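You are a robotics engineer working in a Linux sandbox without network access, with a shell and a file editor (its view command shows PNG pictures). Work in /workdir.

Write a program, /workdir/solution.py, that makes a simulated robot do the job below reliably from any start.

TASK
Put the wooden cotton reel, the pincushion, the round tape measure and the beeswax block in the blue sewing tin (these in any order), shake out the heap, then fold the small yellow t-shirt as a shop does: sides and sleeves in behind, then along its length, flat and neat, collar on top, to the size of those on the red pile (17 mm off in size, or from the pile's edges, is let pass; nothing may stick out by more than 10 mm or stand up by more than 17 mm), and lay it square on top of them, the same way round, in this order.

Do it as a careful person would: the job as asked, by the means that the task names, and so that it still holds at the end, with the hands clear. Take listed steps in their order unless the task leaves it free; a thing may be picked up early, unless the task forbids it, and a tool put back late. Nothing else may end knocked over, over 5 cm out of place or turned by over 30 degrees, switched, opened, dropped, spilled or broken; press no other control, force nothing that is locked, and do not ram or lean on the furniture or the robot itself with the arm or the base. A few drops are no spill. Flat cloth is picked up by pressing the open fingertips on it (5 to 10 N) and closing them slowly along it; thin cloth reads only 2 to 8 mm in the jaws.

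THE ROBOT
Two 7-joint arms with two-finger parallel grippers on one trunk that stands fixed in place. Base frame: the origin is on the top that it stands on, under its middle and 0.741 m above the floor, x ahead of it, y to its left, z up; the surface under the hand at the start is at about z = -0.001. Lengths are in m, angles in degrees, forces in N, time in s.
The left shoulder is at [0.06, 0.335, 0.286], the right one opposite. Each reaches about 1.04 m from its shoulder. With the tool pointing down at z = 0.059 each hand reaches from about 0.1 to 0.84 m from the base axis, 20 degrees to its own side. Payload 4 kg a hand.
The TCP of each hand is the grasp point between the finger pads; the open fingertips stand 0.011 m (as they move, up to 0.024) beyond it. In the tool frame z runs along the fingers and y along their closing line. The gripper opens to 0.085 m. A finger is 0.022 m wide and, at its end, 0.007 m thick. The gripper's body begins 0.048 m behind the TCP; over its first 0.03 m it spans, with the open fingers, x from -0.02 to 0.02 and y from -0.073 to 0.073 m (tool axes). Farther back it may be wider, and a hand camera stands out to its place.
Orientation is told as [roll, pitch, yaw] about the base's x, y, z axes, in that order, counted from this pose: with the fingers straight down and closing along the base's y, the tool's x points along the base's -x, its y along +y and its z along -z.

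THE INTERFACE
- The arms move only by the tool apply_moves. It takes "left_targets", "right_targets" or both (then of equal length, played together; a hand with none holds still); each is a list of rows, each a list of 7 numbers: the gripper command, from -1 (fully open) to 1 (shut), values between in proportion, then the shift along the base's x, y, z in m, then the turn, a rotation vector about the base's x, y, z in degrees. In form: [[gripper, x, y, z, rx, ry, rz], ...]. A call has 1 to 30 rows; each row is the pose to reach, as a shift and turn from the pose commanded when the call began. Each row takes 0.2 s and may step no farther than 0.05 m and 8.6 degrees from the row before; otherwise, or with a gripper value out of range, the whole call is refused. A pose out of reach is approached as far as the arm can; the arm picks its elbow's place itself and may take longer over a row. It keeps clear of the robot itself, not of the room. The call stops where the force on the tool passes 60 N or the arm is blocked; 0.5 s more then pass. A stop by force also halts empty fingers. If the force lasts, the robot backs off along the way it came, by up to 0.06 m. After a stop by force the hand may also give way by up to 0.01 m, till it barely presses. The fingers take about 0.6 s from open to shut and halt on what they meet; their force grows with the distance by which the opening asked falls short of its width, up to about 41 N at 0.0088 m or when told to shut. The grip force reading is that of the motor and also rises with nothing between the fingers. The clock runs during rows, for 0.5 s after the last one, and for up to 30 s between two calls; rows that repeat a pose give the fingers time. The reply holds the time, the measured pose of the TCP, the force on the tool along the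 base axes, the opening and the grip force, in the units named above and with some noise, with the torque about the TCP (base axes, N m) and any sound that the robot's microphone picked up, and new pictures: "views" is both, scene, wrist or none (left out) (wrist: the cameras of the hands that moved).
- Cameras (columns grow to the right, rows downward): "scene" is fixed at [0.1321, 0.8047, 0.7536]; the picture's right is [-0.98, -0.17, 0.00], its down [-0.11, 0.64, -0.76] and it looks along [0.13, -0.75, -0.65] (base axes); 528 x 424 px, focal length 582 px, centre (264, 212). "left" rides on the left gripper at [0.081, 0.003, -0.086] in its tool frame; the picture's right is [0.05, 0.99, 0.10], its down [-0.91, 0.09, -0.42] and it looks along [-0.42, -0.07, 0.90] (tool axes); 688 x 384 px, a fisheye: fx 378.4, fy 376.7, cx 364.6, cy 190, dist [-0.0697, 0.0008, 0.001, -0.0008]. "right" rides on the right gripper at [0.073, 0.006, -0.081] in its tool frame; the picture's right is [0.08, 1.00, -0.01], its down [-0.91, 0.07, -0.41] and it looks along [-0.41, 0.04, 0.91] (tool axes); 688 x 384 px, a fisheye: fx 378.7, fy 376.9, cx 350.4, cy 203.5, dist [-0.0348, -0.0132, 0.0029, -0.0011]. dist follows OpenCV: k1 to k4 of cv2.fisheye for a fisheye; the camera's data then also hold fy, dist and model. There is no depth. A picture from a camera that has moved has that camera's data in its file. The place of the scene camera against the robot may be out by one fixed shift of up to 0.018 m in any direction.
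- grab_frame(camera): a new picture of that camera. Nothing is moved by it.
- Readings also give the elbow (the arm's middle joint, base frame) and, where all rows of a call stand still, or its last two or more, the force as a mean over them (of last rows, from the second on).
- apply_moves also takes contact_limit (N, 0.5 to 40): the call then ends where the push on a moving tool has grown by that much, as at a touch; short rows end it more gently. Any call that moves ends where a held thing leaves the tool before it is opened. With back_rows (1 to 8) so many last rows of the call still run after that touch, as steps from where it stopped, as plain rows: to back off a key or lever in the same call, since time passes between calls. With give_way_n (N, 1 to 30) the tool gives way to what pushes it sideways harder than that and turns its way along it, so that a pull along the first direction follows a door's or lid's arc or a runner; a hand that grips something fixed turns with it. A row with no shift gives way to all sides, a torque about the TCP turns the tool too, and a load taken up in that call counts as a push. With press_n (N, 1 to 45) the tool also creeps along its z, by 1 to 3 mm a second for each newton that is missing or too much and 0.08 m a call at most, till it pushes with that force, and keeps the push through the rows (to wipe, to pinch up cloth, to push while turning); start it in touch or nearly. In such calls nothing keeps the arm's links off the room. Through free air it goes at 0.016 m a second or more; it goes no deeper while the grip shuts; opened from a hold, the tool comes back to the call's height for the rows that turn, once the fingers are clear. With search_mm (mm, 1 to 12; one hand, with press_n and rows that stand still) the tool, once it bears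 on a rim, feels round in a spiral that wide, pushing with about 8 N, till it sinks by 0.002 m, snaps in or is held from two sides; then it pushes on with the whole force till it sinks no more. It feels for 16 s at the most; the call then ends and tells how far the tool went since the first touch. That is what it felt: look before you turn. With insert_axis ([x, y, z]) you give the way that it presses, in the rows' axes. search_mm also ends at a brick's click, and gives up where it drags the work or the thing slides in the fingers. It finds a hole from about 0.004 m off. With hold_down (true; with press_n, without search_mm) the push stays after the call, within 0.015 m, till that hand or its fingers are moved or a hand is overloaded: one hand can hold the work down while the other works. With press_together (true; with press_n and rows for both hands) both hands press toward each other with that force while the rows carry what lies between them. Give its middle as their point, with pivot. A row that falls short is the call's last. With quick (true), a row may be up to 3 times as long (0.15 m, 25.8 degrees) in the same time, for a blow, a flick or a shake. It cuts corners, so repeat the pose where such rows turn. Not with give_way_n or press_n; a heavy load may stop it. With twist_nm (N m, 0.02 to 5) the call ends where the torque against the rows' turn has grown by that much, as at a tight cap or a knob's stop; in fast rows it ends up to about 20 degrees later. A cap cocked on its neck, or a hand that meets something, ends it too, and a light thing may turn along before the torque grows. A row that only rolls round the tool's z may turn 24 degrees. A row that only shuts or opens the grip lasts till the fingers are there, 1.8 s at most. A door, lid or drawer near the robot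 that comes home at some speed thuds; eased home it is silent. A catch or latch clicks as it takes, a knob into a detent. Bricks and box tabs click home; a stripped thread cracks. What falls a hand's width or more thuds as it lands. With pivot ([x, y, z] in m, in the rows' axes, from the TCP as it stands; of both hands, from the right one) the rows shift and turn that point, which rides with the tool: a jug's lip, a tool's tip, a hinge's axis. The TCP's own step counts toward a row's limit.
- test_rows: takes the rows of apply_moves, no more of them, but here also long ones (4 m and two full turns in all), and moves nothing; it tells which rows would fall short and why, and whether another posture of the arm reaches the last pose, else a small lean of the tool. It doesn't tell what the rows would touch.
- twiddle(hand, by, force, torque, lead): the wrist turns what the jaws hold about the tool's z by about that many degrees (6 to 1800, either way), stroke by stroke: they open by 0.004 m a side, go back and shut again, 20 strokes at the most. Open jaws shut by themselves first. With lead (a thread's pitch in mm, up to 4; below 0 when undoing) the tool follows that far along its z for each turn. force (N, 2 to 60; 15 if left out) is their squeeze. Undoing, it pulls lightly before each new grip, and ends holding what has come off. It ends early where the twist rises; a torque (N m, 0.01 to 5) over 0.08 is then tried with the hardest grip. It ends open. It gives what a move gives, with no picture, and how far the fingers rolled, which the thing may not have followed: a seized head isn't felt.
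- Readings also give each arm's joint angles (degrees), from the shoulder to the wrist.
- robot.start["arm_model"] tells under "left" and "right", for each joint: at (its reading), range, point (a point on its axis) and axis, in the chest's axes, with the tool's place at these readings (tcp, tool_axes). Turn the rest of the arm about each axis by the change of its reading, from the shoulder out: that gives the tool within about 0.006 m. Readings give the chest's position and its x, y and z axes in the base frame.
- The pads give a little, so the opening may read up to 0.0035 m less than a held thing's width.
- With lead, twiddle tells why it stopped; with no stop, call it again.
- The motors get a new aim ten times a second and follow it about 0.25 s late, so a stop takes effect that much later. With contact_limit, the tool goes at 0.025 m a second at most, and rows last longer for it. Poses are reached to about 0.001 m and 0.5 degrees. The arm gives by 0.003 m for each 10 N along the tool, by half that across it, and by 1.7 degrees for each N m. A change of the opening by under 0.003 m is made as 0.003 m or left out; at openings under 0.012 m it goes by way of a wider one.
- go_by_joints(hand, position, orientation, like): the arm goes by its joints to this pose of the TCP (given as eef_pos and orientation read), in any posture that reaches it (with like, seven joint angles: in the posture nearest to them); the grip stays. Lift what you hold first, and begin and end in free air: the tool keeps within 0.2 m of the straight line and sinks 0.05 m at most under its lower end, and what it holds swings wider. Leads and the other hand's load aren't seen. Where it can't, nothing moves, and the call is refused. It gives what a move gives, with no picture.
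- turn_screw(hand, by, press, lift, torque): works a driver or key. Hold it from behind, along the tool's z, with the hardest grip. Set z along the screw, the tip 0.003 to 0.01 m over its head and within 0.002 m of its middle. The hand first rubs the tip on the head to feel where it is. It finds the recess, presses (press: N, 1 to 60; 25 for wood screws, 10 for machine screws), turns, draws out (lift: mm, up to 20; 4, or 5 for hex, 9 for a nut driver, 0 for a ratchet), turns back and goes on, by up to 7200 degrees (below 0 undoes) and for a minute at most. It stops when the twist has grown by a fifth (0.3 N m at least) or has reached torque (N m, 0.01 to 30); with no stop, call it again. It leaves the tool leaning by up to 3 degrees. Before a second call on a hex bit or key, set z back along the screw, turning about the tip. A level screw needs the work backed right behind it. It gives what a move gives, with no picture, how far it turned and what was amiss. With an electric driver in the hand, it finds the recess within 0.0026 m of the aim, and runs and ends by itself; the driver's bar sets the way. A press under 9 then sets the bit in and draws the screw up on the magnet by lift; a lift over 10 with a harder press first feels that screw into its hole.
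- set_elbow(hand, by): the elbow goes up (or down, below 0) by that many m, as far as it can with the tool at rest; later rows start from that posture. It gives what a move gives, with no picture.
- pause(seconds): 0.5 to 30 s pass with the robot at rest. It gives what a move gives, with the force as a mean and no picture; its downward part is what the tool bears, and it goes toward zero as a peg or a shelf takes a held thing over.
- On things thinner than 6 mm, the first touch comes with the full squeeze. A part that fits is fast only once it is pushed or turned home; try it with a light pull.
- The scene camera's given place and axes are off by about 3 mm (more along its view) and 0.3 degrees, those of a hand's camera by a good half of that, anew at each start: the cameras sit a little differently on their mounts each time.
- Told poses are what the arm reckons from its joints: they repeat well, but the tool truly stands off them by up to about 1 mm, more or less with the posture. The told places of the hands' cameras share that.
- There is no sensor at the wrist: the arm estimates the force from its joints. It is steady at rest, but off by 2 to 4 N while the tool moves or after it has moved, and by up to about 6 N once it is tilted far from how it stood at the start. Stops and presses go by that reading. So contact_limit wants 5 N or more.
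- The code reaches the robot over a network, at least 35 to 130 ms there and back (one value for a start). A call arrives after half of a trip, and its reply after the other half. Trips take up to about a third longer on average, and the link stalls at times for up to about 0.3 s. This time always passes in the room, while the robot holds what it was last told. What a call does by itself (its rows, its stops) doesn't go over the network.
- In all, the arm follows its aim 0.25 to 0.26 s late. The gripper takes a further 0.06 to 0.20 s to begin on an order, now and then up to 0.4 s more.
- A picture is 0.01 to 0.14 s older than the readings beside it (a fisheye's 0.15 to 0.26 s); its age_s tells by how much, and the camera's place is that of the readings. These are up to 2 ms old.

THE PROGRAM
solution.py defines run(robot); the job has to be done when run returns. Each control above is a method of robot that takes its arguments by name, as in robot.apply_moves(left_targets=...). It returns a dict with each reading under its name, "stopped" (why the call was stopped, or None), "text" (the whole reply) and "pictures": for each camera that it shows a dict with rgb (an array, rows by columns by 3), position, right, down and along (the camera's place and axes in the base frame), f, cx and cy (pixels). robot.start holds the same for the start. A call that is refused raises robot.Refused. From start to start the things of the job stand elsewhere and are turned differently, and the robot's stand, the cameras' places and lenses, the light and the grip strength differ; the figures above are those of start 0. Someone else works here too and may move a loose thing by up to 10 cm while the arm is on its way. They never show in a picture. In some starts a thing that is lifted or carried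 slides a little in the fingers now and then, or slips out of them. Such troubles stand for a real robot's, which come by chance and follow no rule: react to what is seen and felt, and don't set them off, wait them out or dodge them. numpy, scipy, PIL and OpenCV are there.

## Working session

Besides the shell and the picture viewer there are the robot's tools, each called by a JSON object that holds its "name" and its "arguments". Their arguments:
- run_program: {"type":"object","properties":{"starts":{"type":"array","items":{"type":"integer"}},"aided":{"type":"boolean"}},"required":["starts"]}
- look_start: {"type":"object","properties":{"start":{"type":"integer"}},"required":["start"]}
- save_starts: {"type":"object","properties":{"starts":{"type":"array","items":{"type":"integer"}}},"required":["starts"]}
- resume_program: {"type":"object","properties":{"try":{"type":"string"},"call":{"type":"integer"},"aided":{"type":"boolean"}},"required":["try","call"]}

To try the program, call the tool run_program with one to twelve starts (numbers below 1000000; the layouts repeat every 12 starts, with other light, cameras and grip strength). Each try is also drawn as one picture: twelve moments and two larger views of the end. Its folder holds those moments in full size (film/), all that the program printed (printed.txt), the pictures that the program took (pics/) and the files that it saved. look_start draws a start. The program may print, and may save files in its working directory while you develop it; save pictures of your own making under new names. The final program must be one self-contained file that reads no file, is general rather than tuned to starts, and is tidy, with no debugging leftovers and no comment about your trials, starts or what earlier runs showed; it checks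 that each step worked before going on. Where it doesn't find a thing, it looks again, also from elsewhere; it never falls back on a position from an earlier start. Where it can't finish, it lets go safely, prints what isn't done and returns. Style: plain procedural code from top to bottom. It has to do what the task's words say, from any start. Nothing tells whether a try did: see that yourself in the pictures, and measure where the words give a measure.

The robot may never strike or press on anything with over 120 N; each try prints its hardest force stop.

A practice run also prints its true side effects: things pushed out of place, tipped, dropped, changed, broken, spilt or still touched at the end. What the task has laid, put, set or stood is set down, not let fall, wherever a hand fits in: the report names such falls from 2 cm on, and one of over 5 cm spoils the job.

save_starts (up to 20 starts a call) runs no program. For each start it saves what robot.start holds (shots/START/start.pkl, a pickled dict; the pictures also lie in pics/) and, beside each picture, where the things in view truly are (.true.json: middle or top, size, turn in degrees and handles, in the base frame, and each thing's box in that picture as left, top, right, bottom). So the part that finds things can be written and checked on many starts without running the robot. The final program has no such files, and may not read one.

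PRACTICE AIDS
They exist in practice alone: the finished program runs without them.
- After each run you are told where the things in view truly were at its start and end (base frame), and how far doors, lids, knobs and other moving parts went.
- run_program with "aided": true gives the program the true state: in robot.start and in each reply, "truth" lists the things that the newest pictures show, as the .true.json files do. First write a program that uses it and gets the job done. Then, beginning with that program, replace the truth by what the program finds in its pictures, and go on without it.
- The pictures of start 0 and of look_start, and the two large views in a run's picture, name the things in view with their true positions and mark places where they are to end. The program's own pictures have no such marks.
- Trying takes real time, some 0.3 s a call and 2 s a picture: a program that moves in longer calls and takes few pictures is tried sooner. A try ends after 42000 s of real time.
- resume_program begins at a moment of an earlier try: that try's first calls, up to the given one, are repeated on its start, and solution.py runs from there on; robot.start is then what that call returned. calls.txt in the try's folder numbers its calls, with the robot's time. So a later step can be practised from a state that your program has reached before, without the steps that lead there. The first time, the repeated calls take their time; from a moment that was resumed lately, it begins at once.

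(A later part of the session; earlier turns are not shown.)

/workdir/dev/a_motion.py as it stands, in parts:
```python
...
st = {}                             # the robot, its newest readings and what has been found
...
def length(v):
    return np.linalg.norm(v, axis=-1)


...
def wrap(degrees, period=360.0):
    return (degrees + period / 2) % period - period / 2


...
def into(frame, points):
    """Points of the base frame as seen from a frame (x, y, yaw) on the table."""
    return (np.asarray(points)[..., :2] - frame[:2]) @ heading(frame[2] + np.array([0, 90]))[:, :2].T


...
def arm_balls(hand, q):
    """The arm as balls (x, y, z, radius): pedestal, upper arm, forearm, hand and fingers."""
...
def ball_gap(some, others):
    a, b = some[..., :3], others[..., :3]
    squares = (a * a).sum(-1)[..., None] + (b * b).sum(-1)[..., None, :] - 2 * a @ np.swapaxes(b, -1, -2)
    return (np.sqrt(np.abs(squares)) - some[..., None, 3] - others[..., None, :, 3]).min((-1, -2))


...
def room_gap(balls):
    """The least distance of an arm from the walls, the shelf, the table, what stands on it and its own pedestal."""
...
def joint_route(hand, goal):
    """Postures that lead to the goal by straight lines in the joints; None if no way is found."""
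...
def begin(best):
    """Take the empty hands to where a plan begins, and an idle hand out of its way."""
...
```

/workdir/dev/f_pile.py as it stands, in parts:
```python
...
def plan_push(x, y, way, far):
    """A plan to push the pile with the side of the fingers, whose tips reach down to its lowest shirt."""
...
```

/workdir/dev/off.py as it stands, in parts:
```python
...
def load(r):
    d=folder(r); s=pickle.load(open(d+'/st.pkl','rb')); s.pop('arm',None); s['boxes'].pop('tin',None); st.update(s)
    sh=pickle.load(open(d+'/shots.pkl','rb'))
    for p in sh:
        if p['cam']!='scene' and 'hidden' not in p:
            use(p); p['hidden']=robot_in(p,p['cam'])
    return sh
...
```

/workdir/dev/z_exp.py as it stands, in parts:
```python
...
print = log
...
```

View /workdir/pics/a.png

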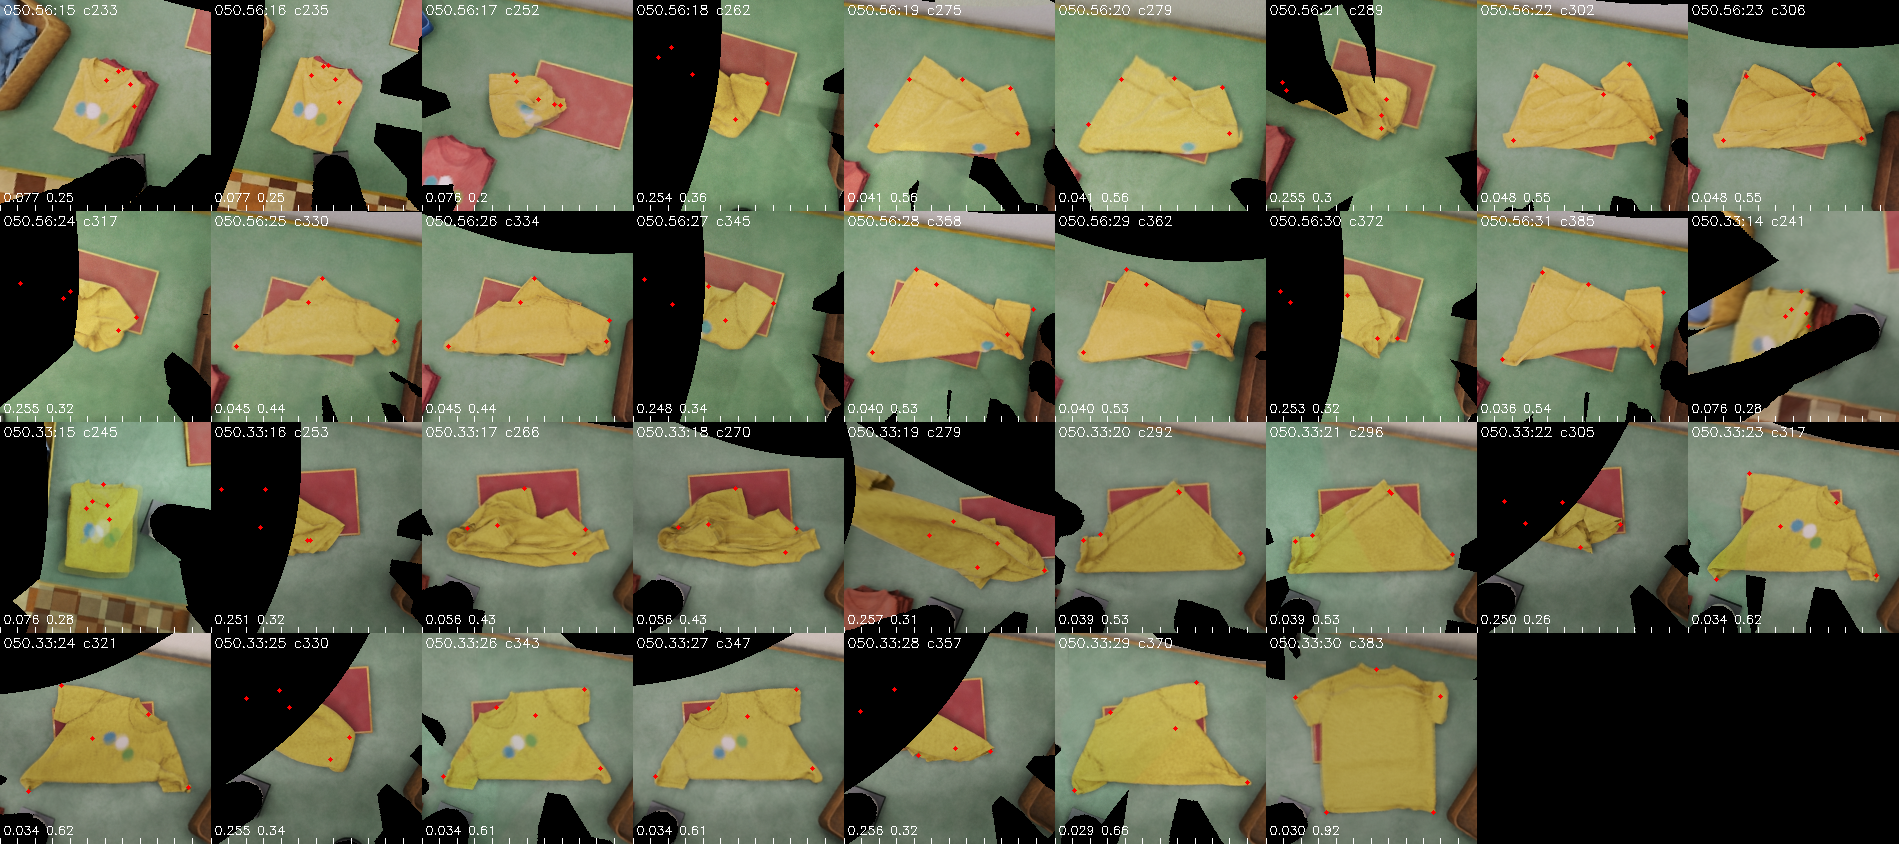

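```bash
cd /workdir; grep -B7 "Trouble" runs/050_start40/out.txt | cut -c1-190; echo; awk '/still tangled/{n++} n>=4' runs/050_start25/out.txt | grep -E "^## (push|next_push|see_pile)|Trouble|^cost|^goal" | sed 's/array//g; s/## //; s/call //; s/  */ /g; s/[][()]//g' | head -24 | tr '\n' ';' | cut -c1-1200; echo; grep -B3 "cloth left" runs/050_start25/out.txt | cut -c1-220; grep -B6 "find no cloth" runs/050_start30/out.txt | cut -c1-150;  python3 -c "
import pickle; s=pickle.load(open('runs/050_start25/st.pkl','rb')); print(s['home'],s['pile'])"
```

```text
[135] go_by 4s t 392.2 +5.0 | r [ 0.442 -0.139  0.38 ] lean 24 gap 0.0255 F [-0.8, -1.2, 1.5] q [41, 25, -1, 62, 21, 106, -129]
[136] snap#29 right  top 0.035 open 0.71 own [[0.254, -0.403, 0.018], [0.224, -0.209, -0.005], [0.531, -0.076, -0.001], [0.535, -0.26, 0.011]] neck [0.649, -0.299, -0.005]
[137] go_by 2s t 394.5 +2.3 | r [ 0.441 -0.069  0.288] lean 19 gap 0.0255 F [-1.2, -1.1, 1.2] q [44, 32, 0, 66, 13, 96, -102]
[138] snap#30 right  top 0.035 open 0.71 own [[0.254, -0.403, 0.018], [0.224, -0.209, -0.005], [0.531, -0.076, -0.001], [0.535, -0.26, 0.011]] neck [0.649, -0.299, -0.005]
## see_cloth call 138 
cost 1014 fold
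goal {'left': (array([71.517, 38.798,  0.   , 81.722, -3.556, 52.037, 22.53 ]), array([ 0.226, -0.224,  0.125])), 'right': (array([  9.325,  38.959, -25.   ,  86.152,   9.701,  55.071, -26.2
Trouble with folding the shirt onto the pile: the arms do not reach

Trouble with folding the shirt onto the pile: the shirt is still tangled;next_push 423  0.075 -0.092 70. 0.054;goal {'right':  65.552, 46.835, 0. , 82.994, -65.306, 47.884, 24.61 , 0.125, 0.359, 0.151} -40. , -18. , 0.4, 120. , 0. , 78. , -67.5,  57.7, 2. , 1.4, 120.1, 0. , 58. , 23. ;next_push 451  0.075 -0.092 70. 0.054;goal {'right':  65.552, 46.835, 0. , 82.994, -65.306, 47.884, 24.61 , 0.125, 0.359, 0.151} -40. , -18. , 0.4, 120. , 0. , 78. , -67.6,  56.8, 2. , 2. , 120. , -0.1, 58.2, 21.4;next_push 471  0.075 -0.092 70. 0.054;goal {'right':  65.552, 46.835, 0. , 82.994, -65.306, 47.884, 24.61 , 0.125, 0.359, 0.151} -40. , -18. , 0.4, 120. , 0. , 78. , -67.6,  60.1, 1.9, 1.8, 120.2, -0.3, 57.9, 25.8;next_push 494  0.075 -0.092 70. 0.054;goal {'right':  65.552, 46.835, 0. , 82.994, -65.306, 47.884, 24.61 , 0.125, 0.359, 0.151} -40. , -18. , 0.4, 120. , 0. , 78. , -67.6,  58.8, 2.1, -0.4, 120. , -0.1, 58. , 27.6;next_push 515  0.075 -0.092 70. 0.054;goal {'right':  65.552, 46.835, 0. , 82.994, -65.306, 47.884, 24.61 , 0.125, 0.359, 0.151} -40. , -18. , 0.4, 120. , 0. , 78. , -67.6,  62.4, 2. , -0.5, 120.1, -0.2, 58. , 25. ;next_push 535  0.075 -0.092 70. 0.054;goal {'right':  65

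[284] apply 48s t 703.0 +3.9 | r [ 0.315  0.291 -0.   ] lean 1 gap 0.0092 F [0.5, -0.6, 8.5] q [68, 65, 0, 49, 1, 65, -26]
[285] apply 51s t 706.1 +3.1 | l [0.402 0.47  0.366] lean 0 gap 0.0004 F [1.2, 0.5, -2.5] q [-34, 8, -14, 82, 2, 90, -4] | r [0.485 0.021 0.356] lean 1 gap 0.0084 F [-2.0, 0.1, -1.4] q [39, 36, -1, 42, 1, 103, 2]
    !! stopped in row 12 (left hand): the held thing left the tool; the commanded pose is now the measured one
Trouble with folding the shirt onto the pile: the cloth left a hand
--
[391] apply 64s t 998.4 +8.2 | r [0.338 0.211 0.009] lean 1 gap 0.0076 F [-1.0, 0.8, 7.3] q [62, 56, -1, 69, 1, 55, -18]
[392] apply 24s t 1001.6 +3.2 | l [0.402 0.47  0.365] lean 0 gap 0.0 F [1.0, -0.5, 0.5] q [-12, 7, 13, 84, -2, 89, 63] | r [0.487 0.021 0.358] lean 1 gap 0.004 F [0.6, -0.9, -1.2] q [39, 36, -1, 42, 1, 103, 6]
    !! stopped in row 12 (left hand): the held thing left the tool; the commanded pose is now the measured one
Trouble with folding the shirt onto the pile: the cloth left a hand
[345] apply 86s t 962.7 +8.9 | r [ 0.348  0.396 -0.001] lean 26 gap 0.0 F [-1.5, -2.1, 8.3] q [59, 67, -8, 54, -10, 39, -138]
[346] apply 11s t 963.9 +1.2 | r [0.347 0.393 0.003] lean 25 gap 0.0248 F [-1.3, -0.3, -3.1] q [59, 66, -8, 54, -10, 40, -138]
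[347] apply 10s t 964.8 +0.9 | r [0.349 0.386 0.05 ] lean 25 gap 0.05 F [-0.1, 0.4, -1.4] q [59, 62, -8, 54, -10, 44, -138]
[348] apply 22s t 967.1 +2.3 | r [0.349 0.386 0.006] lean 25 gap 0.05 F [-2.6, 0.6, 0.1] q [59, 65, -8, 56, -11, 40, -137]
[349] apply 85s t 975.9 +8.8 | r [ 0.349  0.396 -0.001] lean 26 gap 0.0 F [-2.2, -3.8, 8.4] q [59, 66, -8, 54, -12, 39, -137]
[350] apply 13s t 977.2 +1.3 | r [0.348 0.394 0.002] lean 25 gap 0.0248 F [-0.8, 0.2, -1.5] q [60, 66, -7, 54, -12, 40, -137]
Trouble with folding the shirt onto the pile: the fingers find no cloth
[1.09711687e-01 5.30433415e-01 3.52767819e+02] [1.15926150e-01 4.95905452e-01 3.35849836e+02]
```

```bash
cd /workdir; python3 - <<'E'
exec(open('/workdir/dev/off.py').read())
s=pickle.load(open('runs/050_start25/st.pkl','rb')); s.pop('arm'); st.update(s); st['boxes'].pop('pile'); st['boxes'].pop('tin')
L=np.array([-40,-18,0.4,120,0,78,-67.5]); R=np.array([57.7,2,1.4,120,0,58,23]); G=np.array([65.552,46.835,0,82.994,-65.306,47.884,24.61])
st['now']={'left_joint angles':L,'right_joint angles':R}
for g in (0.035,0.01):
    st['gap']={'left':0.035,'right':g}
    print(g,ball_gap(arm_balls('right',G),arm_balls('left',L)),ball_gap(arm_balls('right',G),arm_balls('left',L)[:5]),room_gap(arm_balls('right',G)),joint_route('right',G))
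E
for r in 24 26 27 34 35 55 40; do echo "== $r"; cat runs/050_start$r/out.txt | grep -E "## (see_stack|tug|bulge|push|smooth)|## see_packet.*, (-?1[0-9][0-9]), " | sed 's/array//g; s/## //; s/call [0-9]* //; s/see_//; s/  */ /g; s/[][()]//g; s/0\.\([0-9]\)/.\1/g; s/ *, */ /g' | uniq | tr '\n' ';' ; echo; done
```

```text
0.035 0.010110156010486829 0.010110156010486829 0.10815664828040142 [array([ 65.552,  46.835,   0.   ,  82.994, -65.306,  47.884,  24.61 ])]
0.01 0.013660410761722974 0.013660410761722974 0.10815664828040142 [array([ 65.552,  46.835,   0.   ,  82.994, -65.306,  47.884,  24.61 ])]
== 24
packet  .245 -.356 -151 .227 .196;packet  .245 -.353 -149 .227 .197;stack .035 .001 -2 .22 .189;tug  -.093 0. 180. 10. .036;stack .002 .002 2 .225 .189;stack .001 .003 2 .225 .189;stack .002 0. 2 .227 .193;bulge  .009 -.096 0. .004;smooth_out ;stack -.002 .002 2 .229 .193;stack  0. -0. 0 .228 .192;
== 26
packet  .196 -.363 -168 .226 .19 ;packet  .207 -.365 -169 .221 .185;stack  .035 -.013 -7 .223 .192;tug  -.088 .04 180. 0. .04 ;stack  .001 -.005 1 .223 .186;stack -.002 -.004 1 .223 .181;stack .015 .004 6 .229 .192;bulge  .057 -.097 0. .009;stack .007 .004 6 .224 .187;bulge .067 .092 0. -.005;smooth_out ;stack .011 .002 4 .226 .187;stack  .009 -0. 2 .226 .186;
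== 27
packet  .067 -.381 -179 .214 .183;push -.061 .036 -14;push -.024 -.006 328;push -.002 -.021 327;packet  .243 -.279 -147 .213 .181;stack  .039 -.003 -1 .213 .177;tug  -.086 .01 180. 0. .04 ;stack  0. -.001 3 .22 .177;push -.006 .023 343;stack -.005 -.001 3 .221 .177;push .008 .001 358;stack -.01 0. 1 .22 .176;stack -.01 .001 1 .22 .177;stack -.007 .002 1 .219 .178;bulge  .068 -.089 0. .003;smooth_out ;stack -.007 .002 1 .221 .178;stack -.002 -.002 0 .22 .18;
== 34
packet  .165 -.362 -167 .209 .184;packet  .163 -.359 -166 .215 .181;packet  .161 -.36 -166 .214 .182;stack  .032 -.005 -3 .213 .184;tug  -.087 .02 180. 0. .034;stack  .017 -.001 4 .224 .187;tug  -.091 0. 180. -20. .018;stack -.004 -.002 -1 .222 .183;stack -.003 -.001 0 .222 .183;stack -.005 -0. 0 .22 .185;bulge  .073 -.094 0. .006;smooth_out ;stack -.005 -0. 0 .22 .186;stack -.002 -.002 0 .22 .184;
== 35
packet  .064 -.353 160 .23 .187;push -.05 .028 -12;push  .001 -.025 -38;push  .033 -.051 -40;push  .001 -.02 -42;packet  .271 -.206 -161 .231 .187;stack  .042 -.013 -1 .228 .182;push -.005 -.021 -40;stack  .041 -.011 -1 .232 .198;stack  .041 -.012 -1 .23 .198;tug  -.09 .03 180. -15. .044;stack  .004 -.003 -2 .226 .184;push -.064 -.012 -15;stack -.003 -.003 -4 .227 .188;push -.011 .005 2;stack  .002 -.007 -3 .227 .188;stack  .002 -.007 -3 .226 .187;stack  .003 -.007 -4 .229 .191;bulge  .066 -.098 0. .011;stack  .012 -.002 -1 .226 .187;bulge  .079 -.096 0. .01;stack  .007 -.003 0 .23 .181;bulge  .057 -.091 0. .005;smooth_out ;stack  .002 -.001 0 .228 .18 ;stack  .002 -.002 0 .228 .182;
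== 55
packet  .102 -.39 178 .212 .184;packet  .017 -.396 151 .218 .186;push -.051 .024 -11;push  .004 -.027 -38;push  .005 -.024 -39;packet  .241 -.283 -170 .216 .184;stack .036 .006 3 .232 .192;push  .008 -.032 -39;stack .035 .006 3 .233 .189;stack .037 .007 3 .231 .19 ;tug  -.096 -.02 180. 0. .038;stack .006 .005 1 .231 .185;push -.059 -.02 -12;stack -.005 .005 0 .234 .194;push -.023 -.006 -10;stack -.002 .003 2 .232 .192;push .003 .001 0;stack .002 0. 1 .232 .191;stack  .002 -0. 1 .231 .192;stack .003 .001 2 .232 .193;bulge  .074 -.101 0. .013;stack  .003 -0. 3 .233 .186;bulge  .064 -.094 0. .005;smooth_out ;stack  .003 -.001 3 .232 .185;stack -0. 0. 0 .232 .184;
== 40
packet  .078 -.266 -178 .209 .201;packet -.042 -.268 180 .21 .198;packet -.042 -.268 178 .205 .198;push -.012 -.031 -20;push  .003 -.022 330;packet  .08 -.243 -153 .212 .197;stack .042 .014 4 .221 .191;push  .001 -.021 332;stack .04 .014 4 .22 .192;stack .04 .013 4 .221 .19 ;tug  -.09 -.03 180. 5. .042;stack -.003 .006 1 .226 .193;push .001 .019 359;stack .008 .007 0 .228 .192;push .005 .003 359;stack 0. .006 1 .227 .193;stack .001 .005 1 .227 .191;stack 0. .003 0 .233 .193;bulge -.023 -.097 0. .005;smooth_out ;stack -.001 .007 1 .229 .195;stack  0. -.001 0 .23 .194;
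```

```bash
cd /workdir; cat > dev/tr.py <<'E'
"""tr.py RUN.START...: true shirt middle in the true top slab's frame at each look on the pile"""
exec(open('/workdir/dev/off.py').read())
for r in sys.argv[1:]:
    sh=load(r); red=None; out=[]; last=None
    for p in sh:
        for t in p['truth'] or []:
            if 'red t' in t['name'] and t['centre'][2]-st['table_z']>0.02: red=np.r_[t['centre'][:2],st['home'][2]+wrap(t['yaw']+90-st['home'][2],180)]; rc=p['call']
        for t in p['truth'] or []:
            if 'yellow' in t['name'] and red is not None and length(into(red,t['centre']))<0.07:
                c=(into(red,t['centre'])*1000).round().astype(int); n=(into(red,t['neck'])*1000).round().astype(int)
                s=f"c{c[0]},{c[1]} n{n[0]},{n[1]} h{round(1000*(t['top_z']-st['table_z']-0.042))}"
                if rc==p['call'] and (last is None or np.abs(np.r_[c,n,1000*t['top_z']]-last).max()>2.5): out.append(f"[{p['call']}] {s}"); last=np.r_[c,n,1000*t['top_z']]
    print(r,' '.join(out[-5:]))
E
python3 dev/tr.py 050.{24,26,27,29,30,33,34,35,40,55}; python3 - <<'E'
exec(open('/workdir/dev/off.py').read())
s=pickle.load(open('runs/050_start25/st.pkl','rb')); s.pop('arm'); st.update(s); st['boxes'].pop('pile'); st['boxes'].pop('tin')
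L=np.array([-40,-18,0.4,120,0,78,-67.5]); R=np.array([57.7,2,1.4,120,0,58,23])
st['now']={'left_joint angles':L,'right_joint angles':R,'stopped':None}; st['gap']={'left':0.035,'right':0.035}
def command(name,hand,like,**k): st['now'][hand+'_joint angles']=like; print(hand,np.round(like))
best=plan_push(0.075,-0.092,70,0.054); print(best['cost'],best['q'].keys())
try: begin(best)
except Failed as e: print(e)
E
awk '/^\[42[4-9]\]|^\[43[0-2]\]/' runs/050_start25/out.txt | cut -c1-150
```

```text
050.24 [172] c28,-3 n135,-1 h36 [184] c-6,-2 n103,8 h36 [222] c-8,-1 n103,9 h27
050.26 [179] c30,-14 n133,-7 h39 [196] c7,-8 n107,22 h50 [201] c8,-7 n107,22 h44 [240] c9,-8 n112,20 h31
050.27 [188] c45,-8 n141,2 h43 [193] c41,-8 n137,1 h41 [199] c9,-5 n111,13 h42 [220] c8,-4 n108,14 h41 [256] c8,-5 n109,15 h34
050.29 [372] c8,-5 n108,16 h38 [377] c6,-3 n104,20 h38 [385] c-13,-4 n87,5 h45 [390] c-15,-5 n87,4 h40 [428] c-14,-5 n88,6 h30
050.30 [505] c28,-2 n132,5 h35 [513] c9,2 n114,21 h39 [526] c-1,4 n105,18 h39 [531] c-4,4 n102,17 h37 [589] c-4,4 n105,19 h29
050.33 [451] c49,-11 n152,-25 h34 [456] c44,-10 n148,-25 h34 [464] c-1,-2 n109,-12 h35 [515] c0,-3 n112,-15 h29 [523] c1,-1 n116,-10 h30
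050.34 [184] c26,-6 n125,-11 h46 [189] c27,-6 n125,-11 h42 [195] c9,-3 n108,4 h42 [206] c-10,-2 n88,-1 h41 [244] c-9,-1 n92,1 h36
050.35 [303] c6,-10 n115,-25 h43 [308] c7,-10 n115,-24 h40 [382] c8,-10 n118,-24 h27 [393] c10,-9 n121,-19 h28 [404] c10,-7 n125,-16 h31
050.40 [265] c37,13 n136,24 h42 [288] c-2,9 n103,11 h38 [355] c-1,9 n108,13 h31
050.55 [245] c29,2 n134,5 h41 [295] c2,2 n110,1 h45 [300] c1,1 n108,1 h42 [386] c2,1 n111,3 h28 [401] c2,2 n112,7 h28
20.93925313373376 dict_keys(['right'])
right [ 49.  15.  13. 115. -38.  56. -51.]
right [  66.   47.    0.   83.  -65.   48. -155.]
[424] go_by 5s t 1090.7 +7.4 cpu 4.0 | l [0.51  0.329 0.295] lean 0 gap 0.0356 F [-0.6, -1.0, 0.3] q [0, 20, 0, 80, 0, 80, -68]
[425] go_by 3s t 1095.6 +4.9 | r [0.247 0.199 0.123] lean 25 gap 0.0352 F [-1.7, -0.8, -0.4] q [56, 38, 0, 89, -32, 51, -59]
[426] go_by 2s t 1098.5 +2.9 | r [0.183 0.284 0.133] lean 37 gap 0.0352 F [-0.5, 0.2, 0.2] q [60, 43, -1, 86, -48, 49, -18]
[427] go_by 1s t 1100.3 +1.8 | r [0.153 0.322 0.141] lean 43 gap 0.0352 F [-1.1, 1.2, 0.8] q [62, 45, -1, 84, -56, 48, 3]
[428] go_by 1s t 1101.6 +1.3 | r [0.139 0.341 0.145] lean 45 gap 0.0352 F [0.0, 0.4, 0.9] q [63, 46, -3, 83, -59, 47, 13]
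[429] go_by 2s t 1104.0 +2.4 | r [0.13  0.14  0.183] lean 24 gap 0.0352 F [-1.0, 1.5, -1.2] q [63, 24, -3, 102, -29, 52, 13]
[430] go_by 2s t 1106.1 +2.1 | r [ 0.175 -0.074  0.206] lean 0 gap 0.0352 F [-0.3, -0.2, -1.4] q [64, 2, -1, 120, 0, 58, 13]
[431] go_by 2s t 1108.6 +2.5 | l [0.237 0.329 0.287] lean 0 gap 0.0356 F [2.1, 0.4, 0.0] q [-1, -18, -1, 120, 0, 78, -68]
[432] go_by 1s t 1109.5 +0.9 | r [ 0.175 -0.073  0.206] lean 0 gap 0.0352 F [-0.3, -0.1, -1.4] q [64, 2, -1, 120, 0, 58, 13]
```

```bash
cd /workdir; python3 dev/res.py 050.{24,26,27,29,30,33,34,35,40,55} | sed 's/np.float64//'
```

```text
050.24 extent [-0.116 -0.096] [0.115 0.098] H med/90/max [0.018 0.024 0.066] [(0.027)]
050.26 extent [-0.109 -0.098] [0.119 0.094] H med/90/max [0.02  0.026 0.04 ] [(0.032)]
050.27 extent [-0.104 -0.089] [0.119 0.095] H med/90/max [0.018 0.026 0.032] [(0.034)]
050.29 extent [-0.121 -0.095] [0.107 0.092] H med/90/max [0.018 0.024 0.05 ] [(0.03)]
050.30 extent [-0.114 -0.089] [0.115 0.103] H med/90/max [0.02  0.026 0.066] [(0.029)]
050.33 extent [-0.12  -0.085] [0.119 0.099] H med/90/max [0.02  0.028 0.033] [(0.03)]
050.34 extent [-0.118 -0.092] [0.103 0.094] H med/90/max [0.016 0.026 0.066] [(0.036)]
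050.35 extent [-0.103 -0.095] [0.125 0.086] H med/90/max [0.014 0.022 0.066] [(0.031)]
050.40 extent [-0.111 -0.091] [0.12  0.105] H med/90/max [0.014 0.022 0.032] [(0.031)]
050.55 extent [-0.107 -0.091] [0.124 0.094] H med/90/max [0.014 0.02  0.058] [(0.028)]
```

View /workdir/pics/a.png

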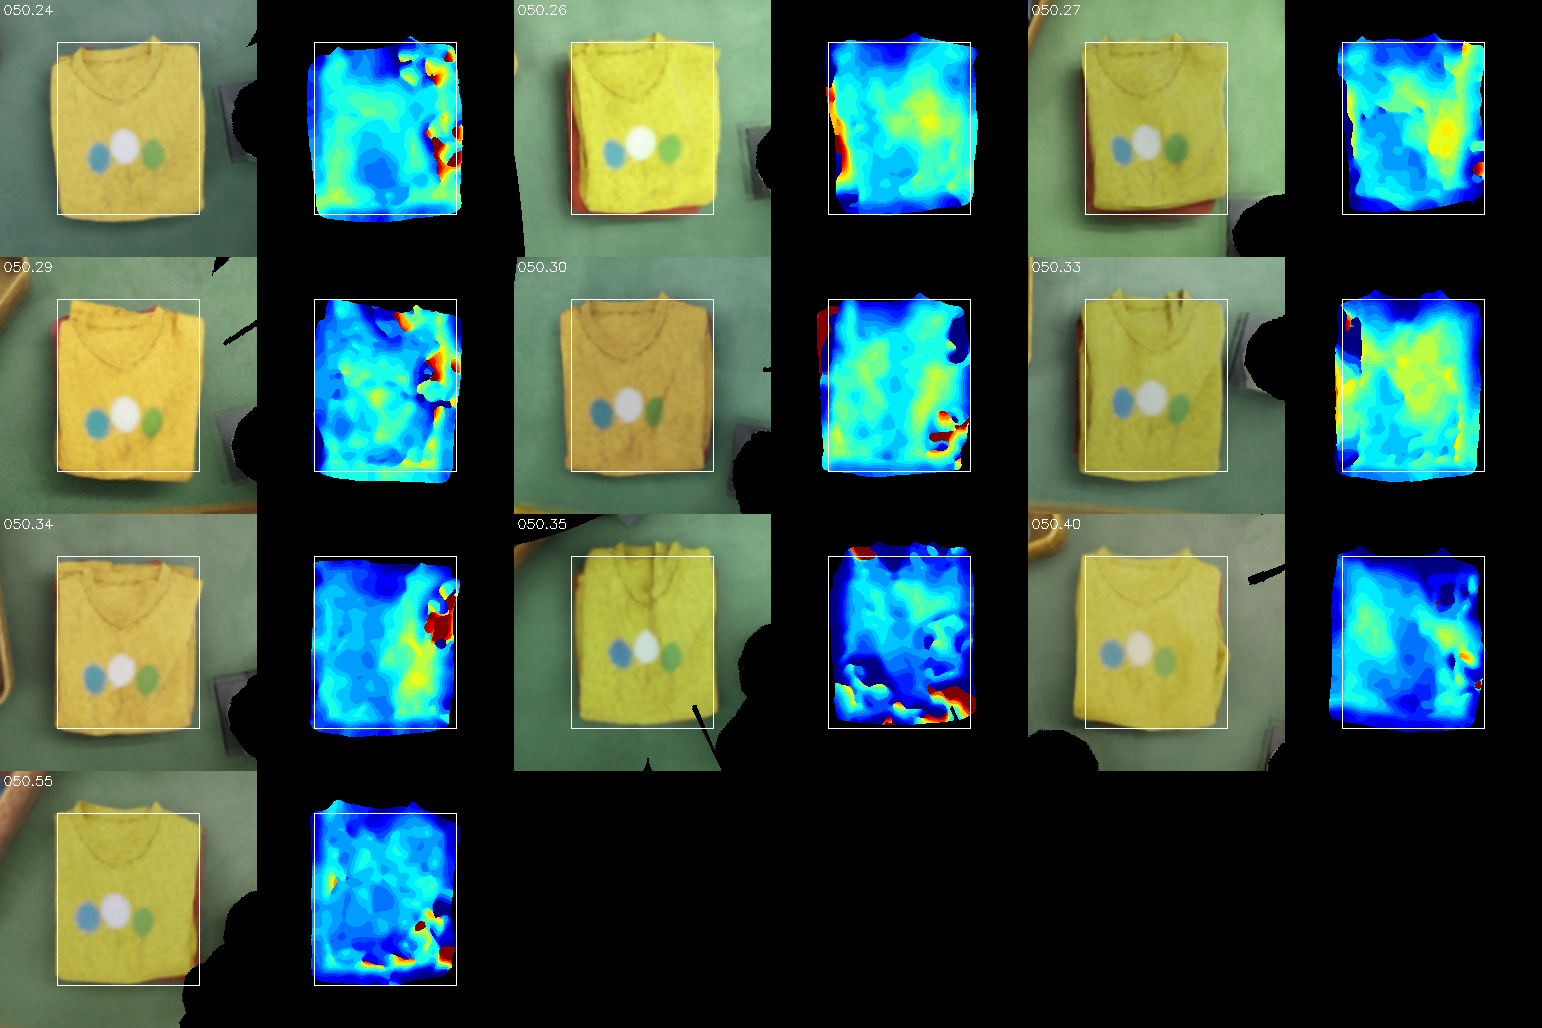

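```bash
cd /workdir; ls dev; wc -l dev/*.py; cat dev/b.sh; cat dev/y_params.py; cat dev/e_main.py
```

```text
a_motion.py
ac.py
at.py
b.sh
b_vision.py
c_room.py
chk.py
collect.py
crop.py
d_things.py
e.py
e_cloth.py
e_dry.py
e_lamp.py
e_main.py
ed.py
embed.py
f_pile.py
fake.py
fitik.py
g_job.py
gaps.py
geo.py
keys.pkl
kin.py
l.sh
lay.py
layouts.pkl
lib0.py
maps.py
maps0.py
maps1.py
mk.py
mosaic.py
o.sh
off.py
old
out.py
pk.py
plot.py
pre.py
r.sh
raw.py
res.py
sc.py
seen.pkl
sf.py
sheet.py
st.py
states.pkl
strip.py
sum.sh
t.sh
tab.py
top.py
tr.py
v.py
y_params.py
z_dev.py
z_exp.py
   538 dev/a_motion.py
    18 dev/ac.py
    12 dev/at.py
   203 dev/b_vision.py
   140 dev/c_room.py
    15 dev/chk.py
    18 dev/collect.py
    14 dev/crop.py
   141 dev/d_things.py
    16 dev/e.py
   297 dev/e_cloth.py
    23 dev/e_dry.py
    13 dev/e_lamp.py
    16 dev/e_main.py
     4 dev/ed.py
     9 dev/embed.py
   290 dev/f_pile.py
    34 dev/fake.py
    20 dev/fitik.py
   195 dev/g_job.py
    11 dev/gaps.py
    40 dev/geo.py
    22 dev/kin.py
    12 dev/lay.py
   101 dev/lib0.py
    25 dev/maps.py
    24 dev/maps0.py
    22 dev/maps1.py
    17 dev/mk.py
    10 dev/mosaic.py
    39 dev/off.py
    18 dev/out.py
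    14 dev/pk.py
    15 dev/plot.py
    31 dev/pre.py
     8 dev/raw.py
    29 dev/res.py
    27 dev/sc.py
    15 dev/sf.py
    19 dev/sheet.py
    23 dev/st.py
    12 dev/strip.py
    39 dev/tab.py
    33 dev/top.py
    13 dev/tr.py
     9 dev/v.py
     2 dev/y_params.py
    56 dev/z_dev.py
    50 dev/z_exp.py
  2752 total
#!/bin/bash
cd /workdir; python3 dev/mk.py dev/a_motion.py dev/b_vision.py dev/c_room.py dev/d_things.py dev/e_cloth.py dev/f_pile.py dev/g_job.py dev/y_params.py dev/z_dev.py dev/z_exp.py dev/e_dry.py dev/e.py
export OMP_NUM_THREADS=1
[ $# -gt 0 ] && printf '%s\n' "$@" | xargs -P 2 -I{} sh -c 'python3 dev/fake.py $(echo {} | tr , " ") >/dev/null'
for s in "$@"; do f=/tmp/dry${s%%,*}/out.txt; echo -n "$s: "; grep -oE " t [0-9.]+" $f | tail -1 | tr '\n' ' '; grep -E "^cost|^[A-Za-z]*Error|^Failed|Trouble|Not done|line .* in " $f | sed 's/|.*//; s/ *File.*py", line [0-9]* *, in//' | tr '\n' ';' | cut -c1-420; echo; done
P = dict(wide={'left': 0.12, 'right': 0.1}, high=0.15, more=(0.003, 0.005), ys=(-0.068, 0.068), deep=0.04, tries=6, stretch=0.007, mirror=0, final=0.03, aside=0.007, lift=0.1, out=0.03, brush=(0.022, 0.016), short=0.213)
_overlap = overlap
def main():
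    st['table_z'] = -0.004; st['left undone'] = []
    variants()
    try: job()
    finally: finish_measure()
def variants():
    n = which()[0]; P.update(tries=7, final=0.0135, out=0.0105); log('## variant', P, which())
traced('survey', lambda r: (st['table'], st['table_z'])); traced('fill_tin'); traced('see_pile', lambda r: st['pile']); traced('choose_place', lambda r: (into(st['table'], st['place']), st['place'][2] - st['table'][2] + 90, into(st['place'], st['across'])))
traced('move_tin', lambda r: st['tin']); traced('spread'); traced('see_packet', lambda r: (into(st['pile'], r[0]), round(wrap(r[0][2] - st['pile'][2])), np.ptp(r[1], axis=0))); traced('follow_pile', lambda r: (st['pile'], into(st['home'], st['pile']), round(st['pile'][2] - st['home'][2]))); traced('push', lambda r: (into(st['home'], st['pile']), round(st['pile'][2] - st['home'][2]))); traced('next_push', lambda r: r); traced('tug', lambda r: np.array(P['tug'])); traced('see_stack', lambda r: (into(st['pile'], r[0]), round(wrap(r[0][2] - st['pile'][2])), np.ptp(r[1], axis=0))); traced('lay_on_pile')
traced('best_landing', lambda r: (st.update(route=r['frames']), round(r['cost']), round(r['pile'][2] - st['home'][2])))
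traced('see_cloth'); traced('see_things', lambda r: np.array(list(st['things'].values())).ravel())
traced('bulge', lambda r: r); traced('smooth_out')
_stroke = stroke
def stroke(*a, **k):
    n = DEV['n']; _stroke(*a, **k)
    if n == DEV['n']: log('cost no stroke', a[1], a[2])
```

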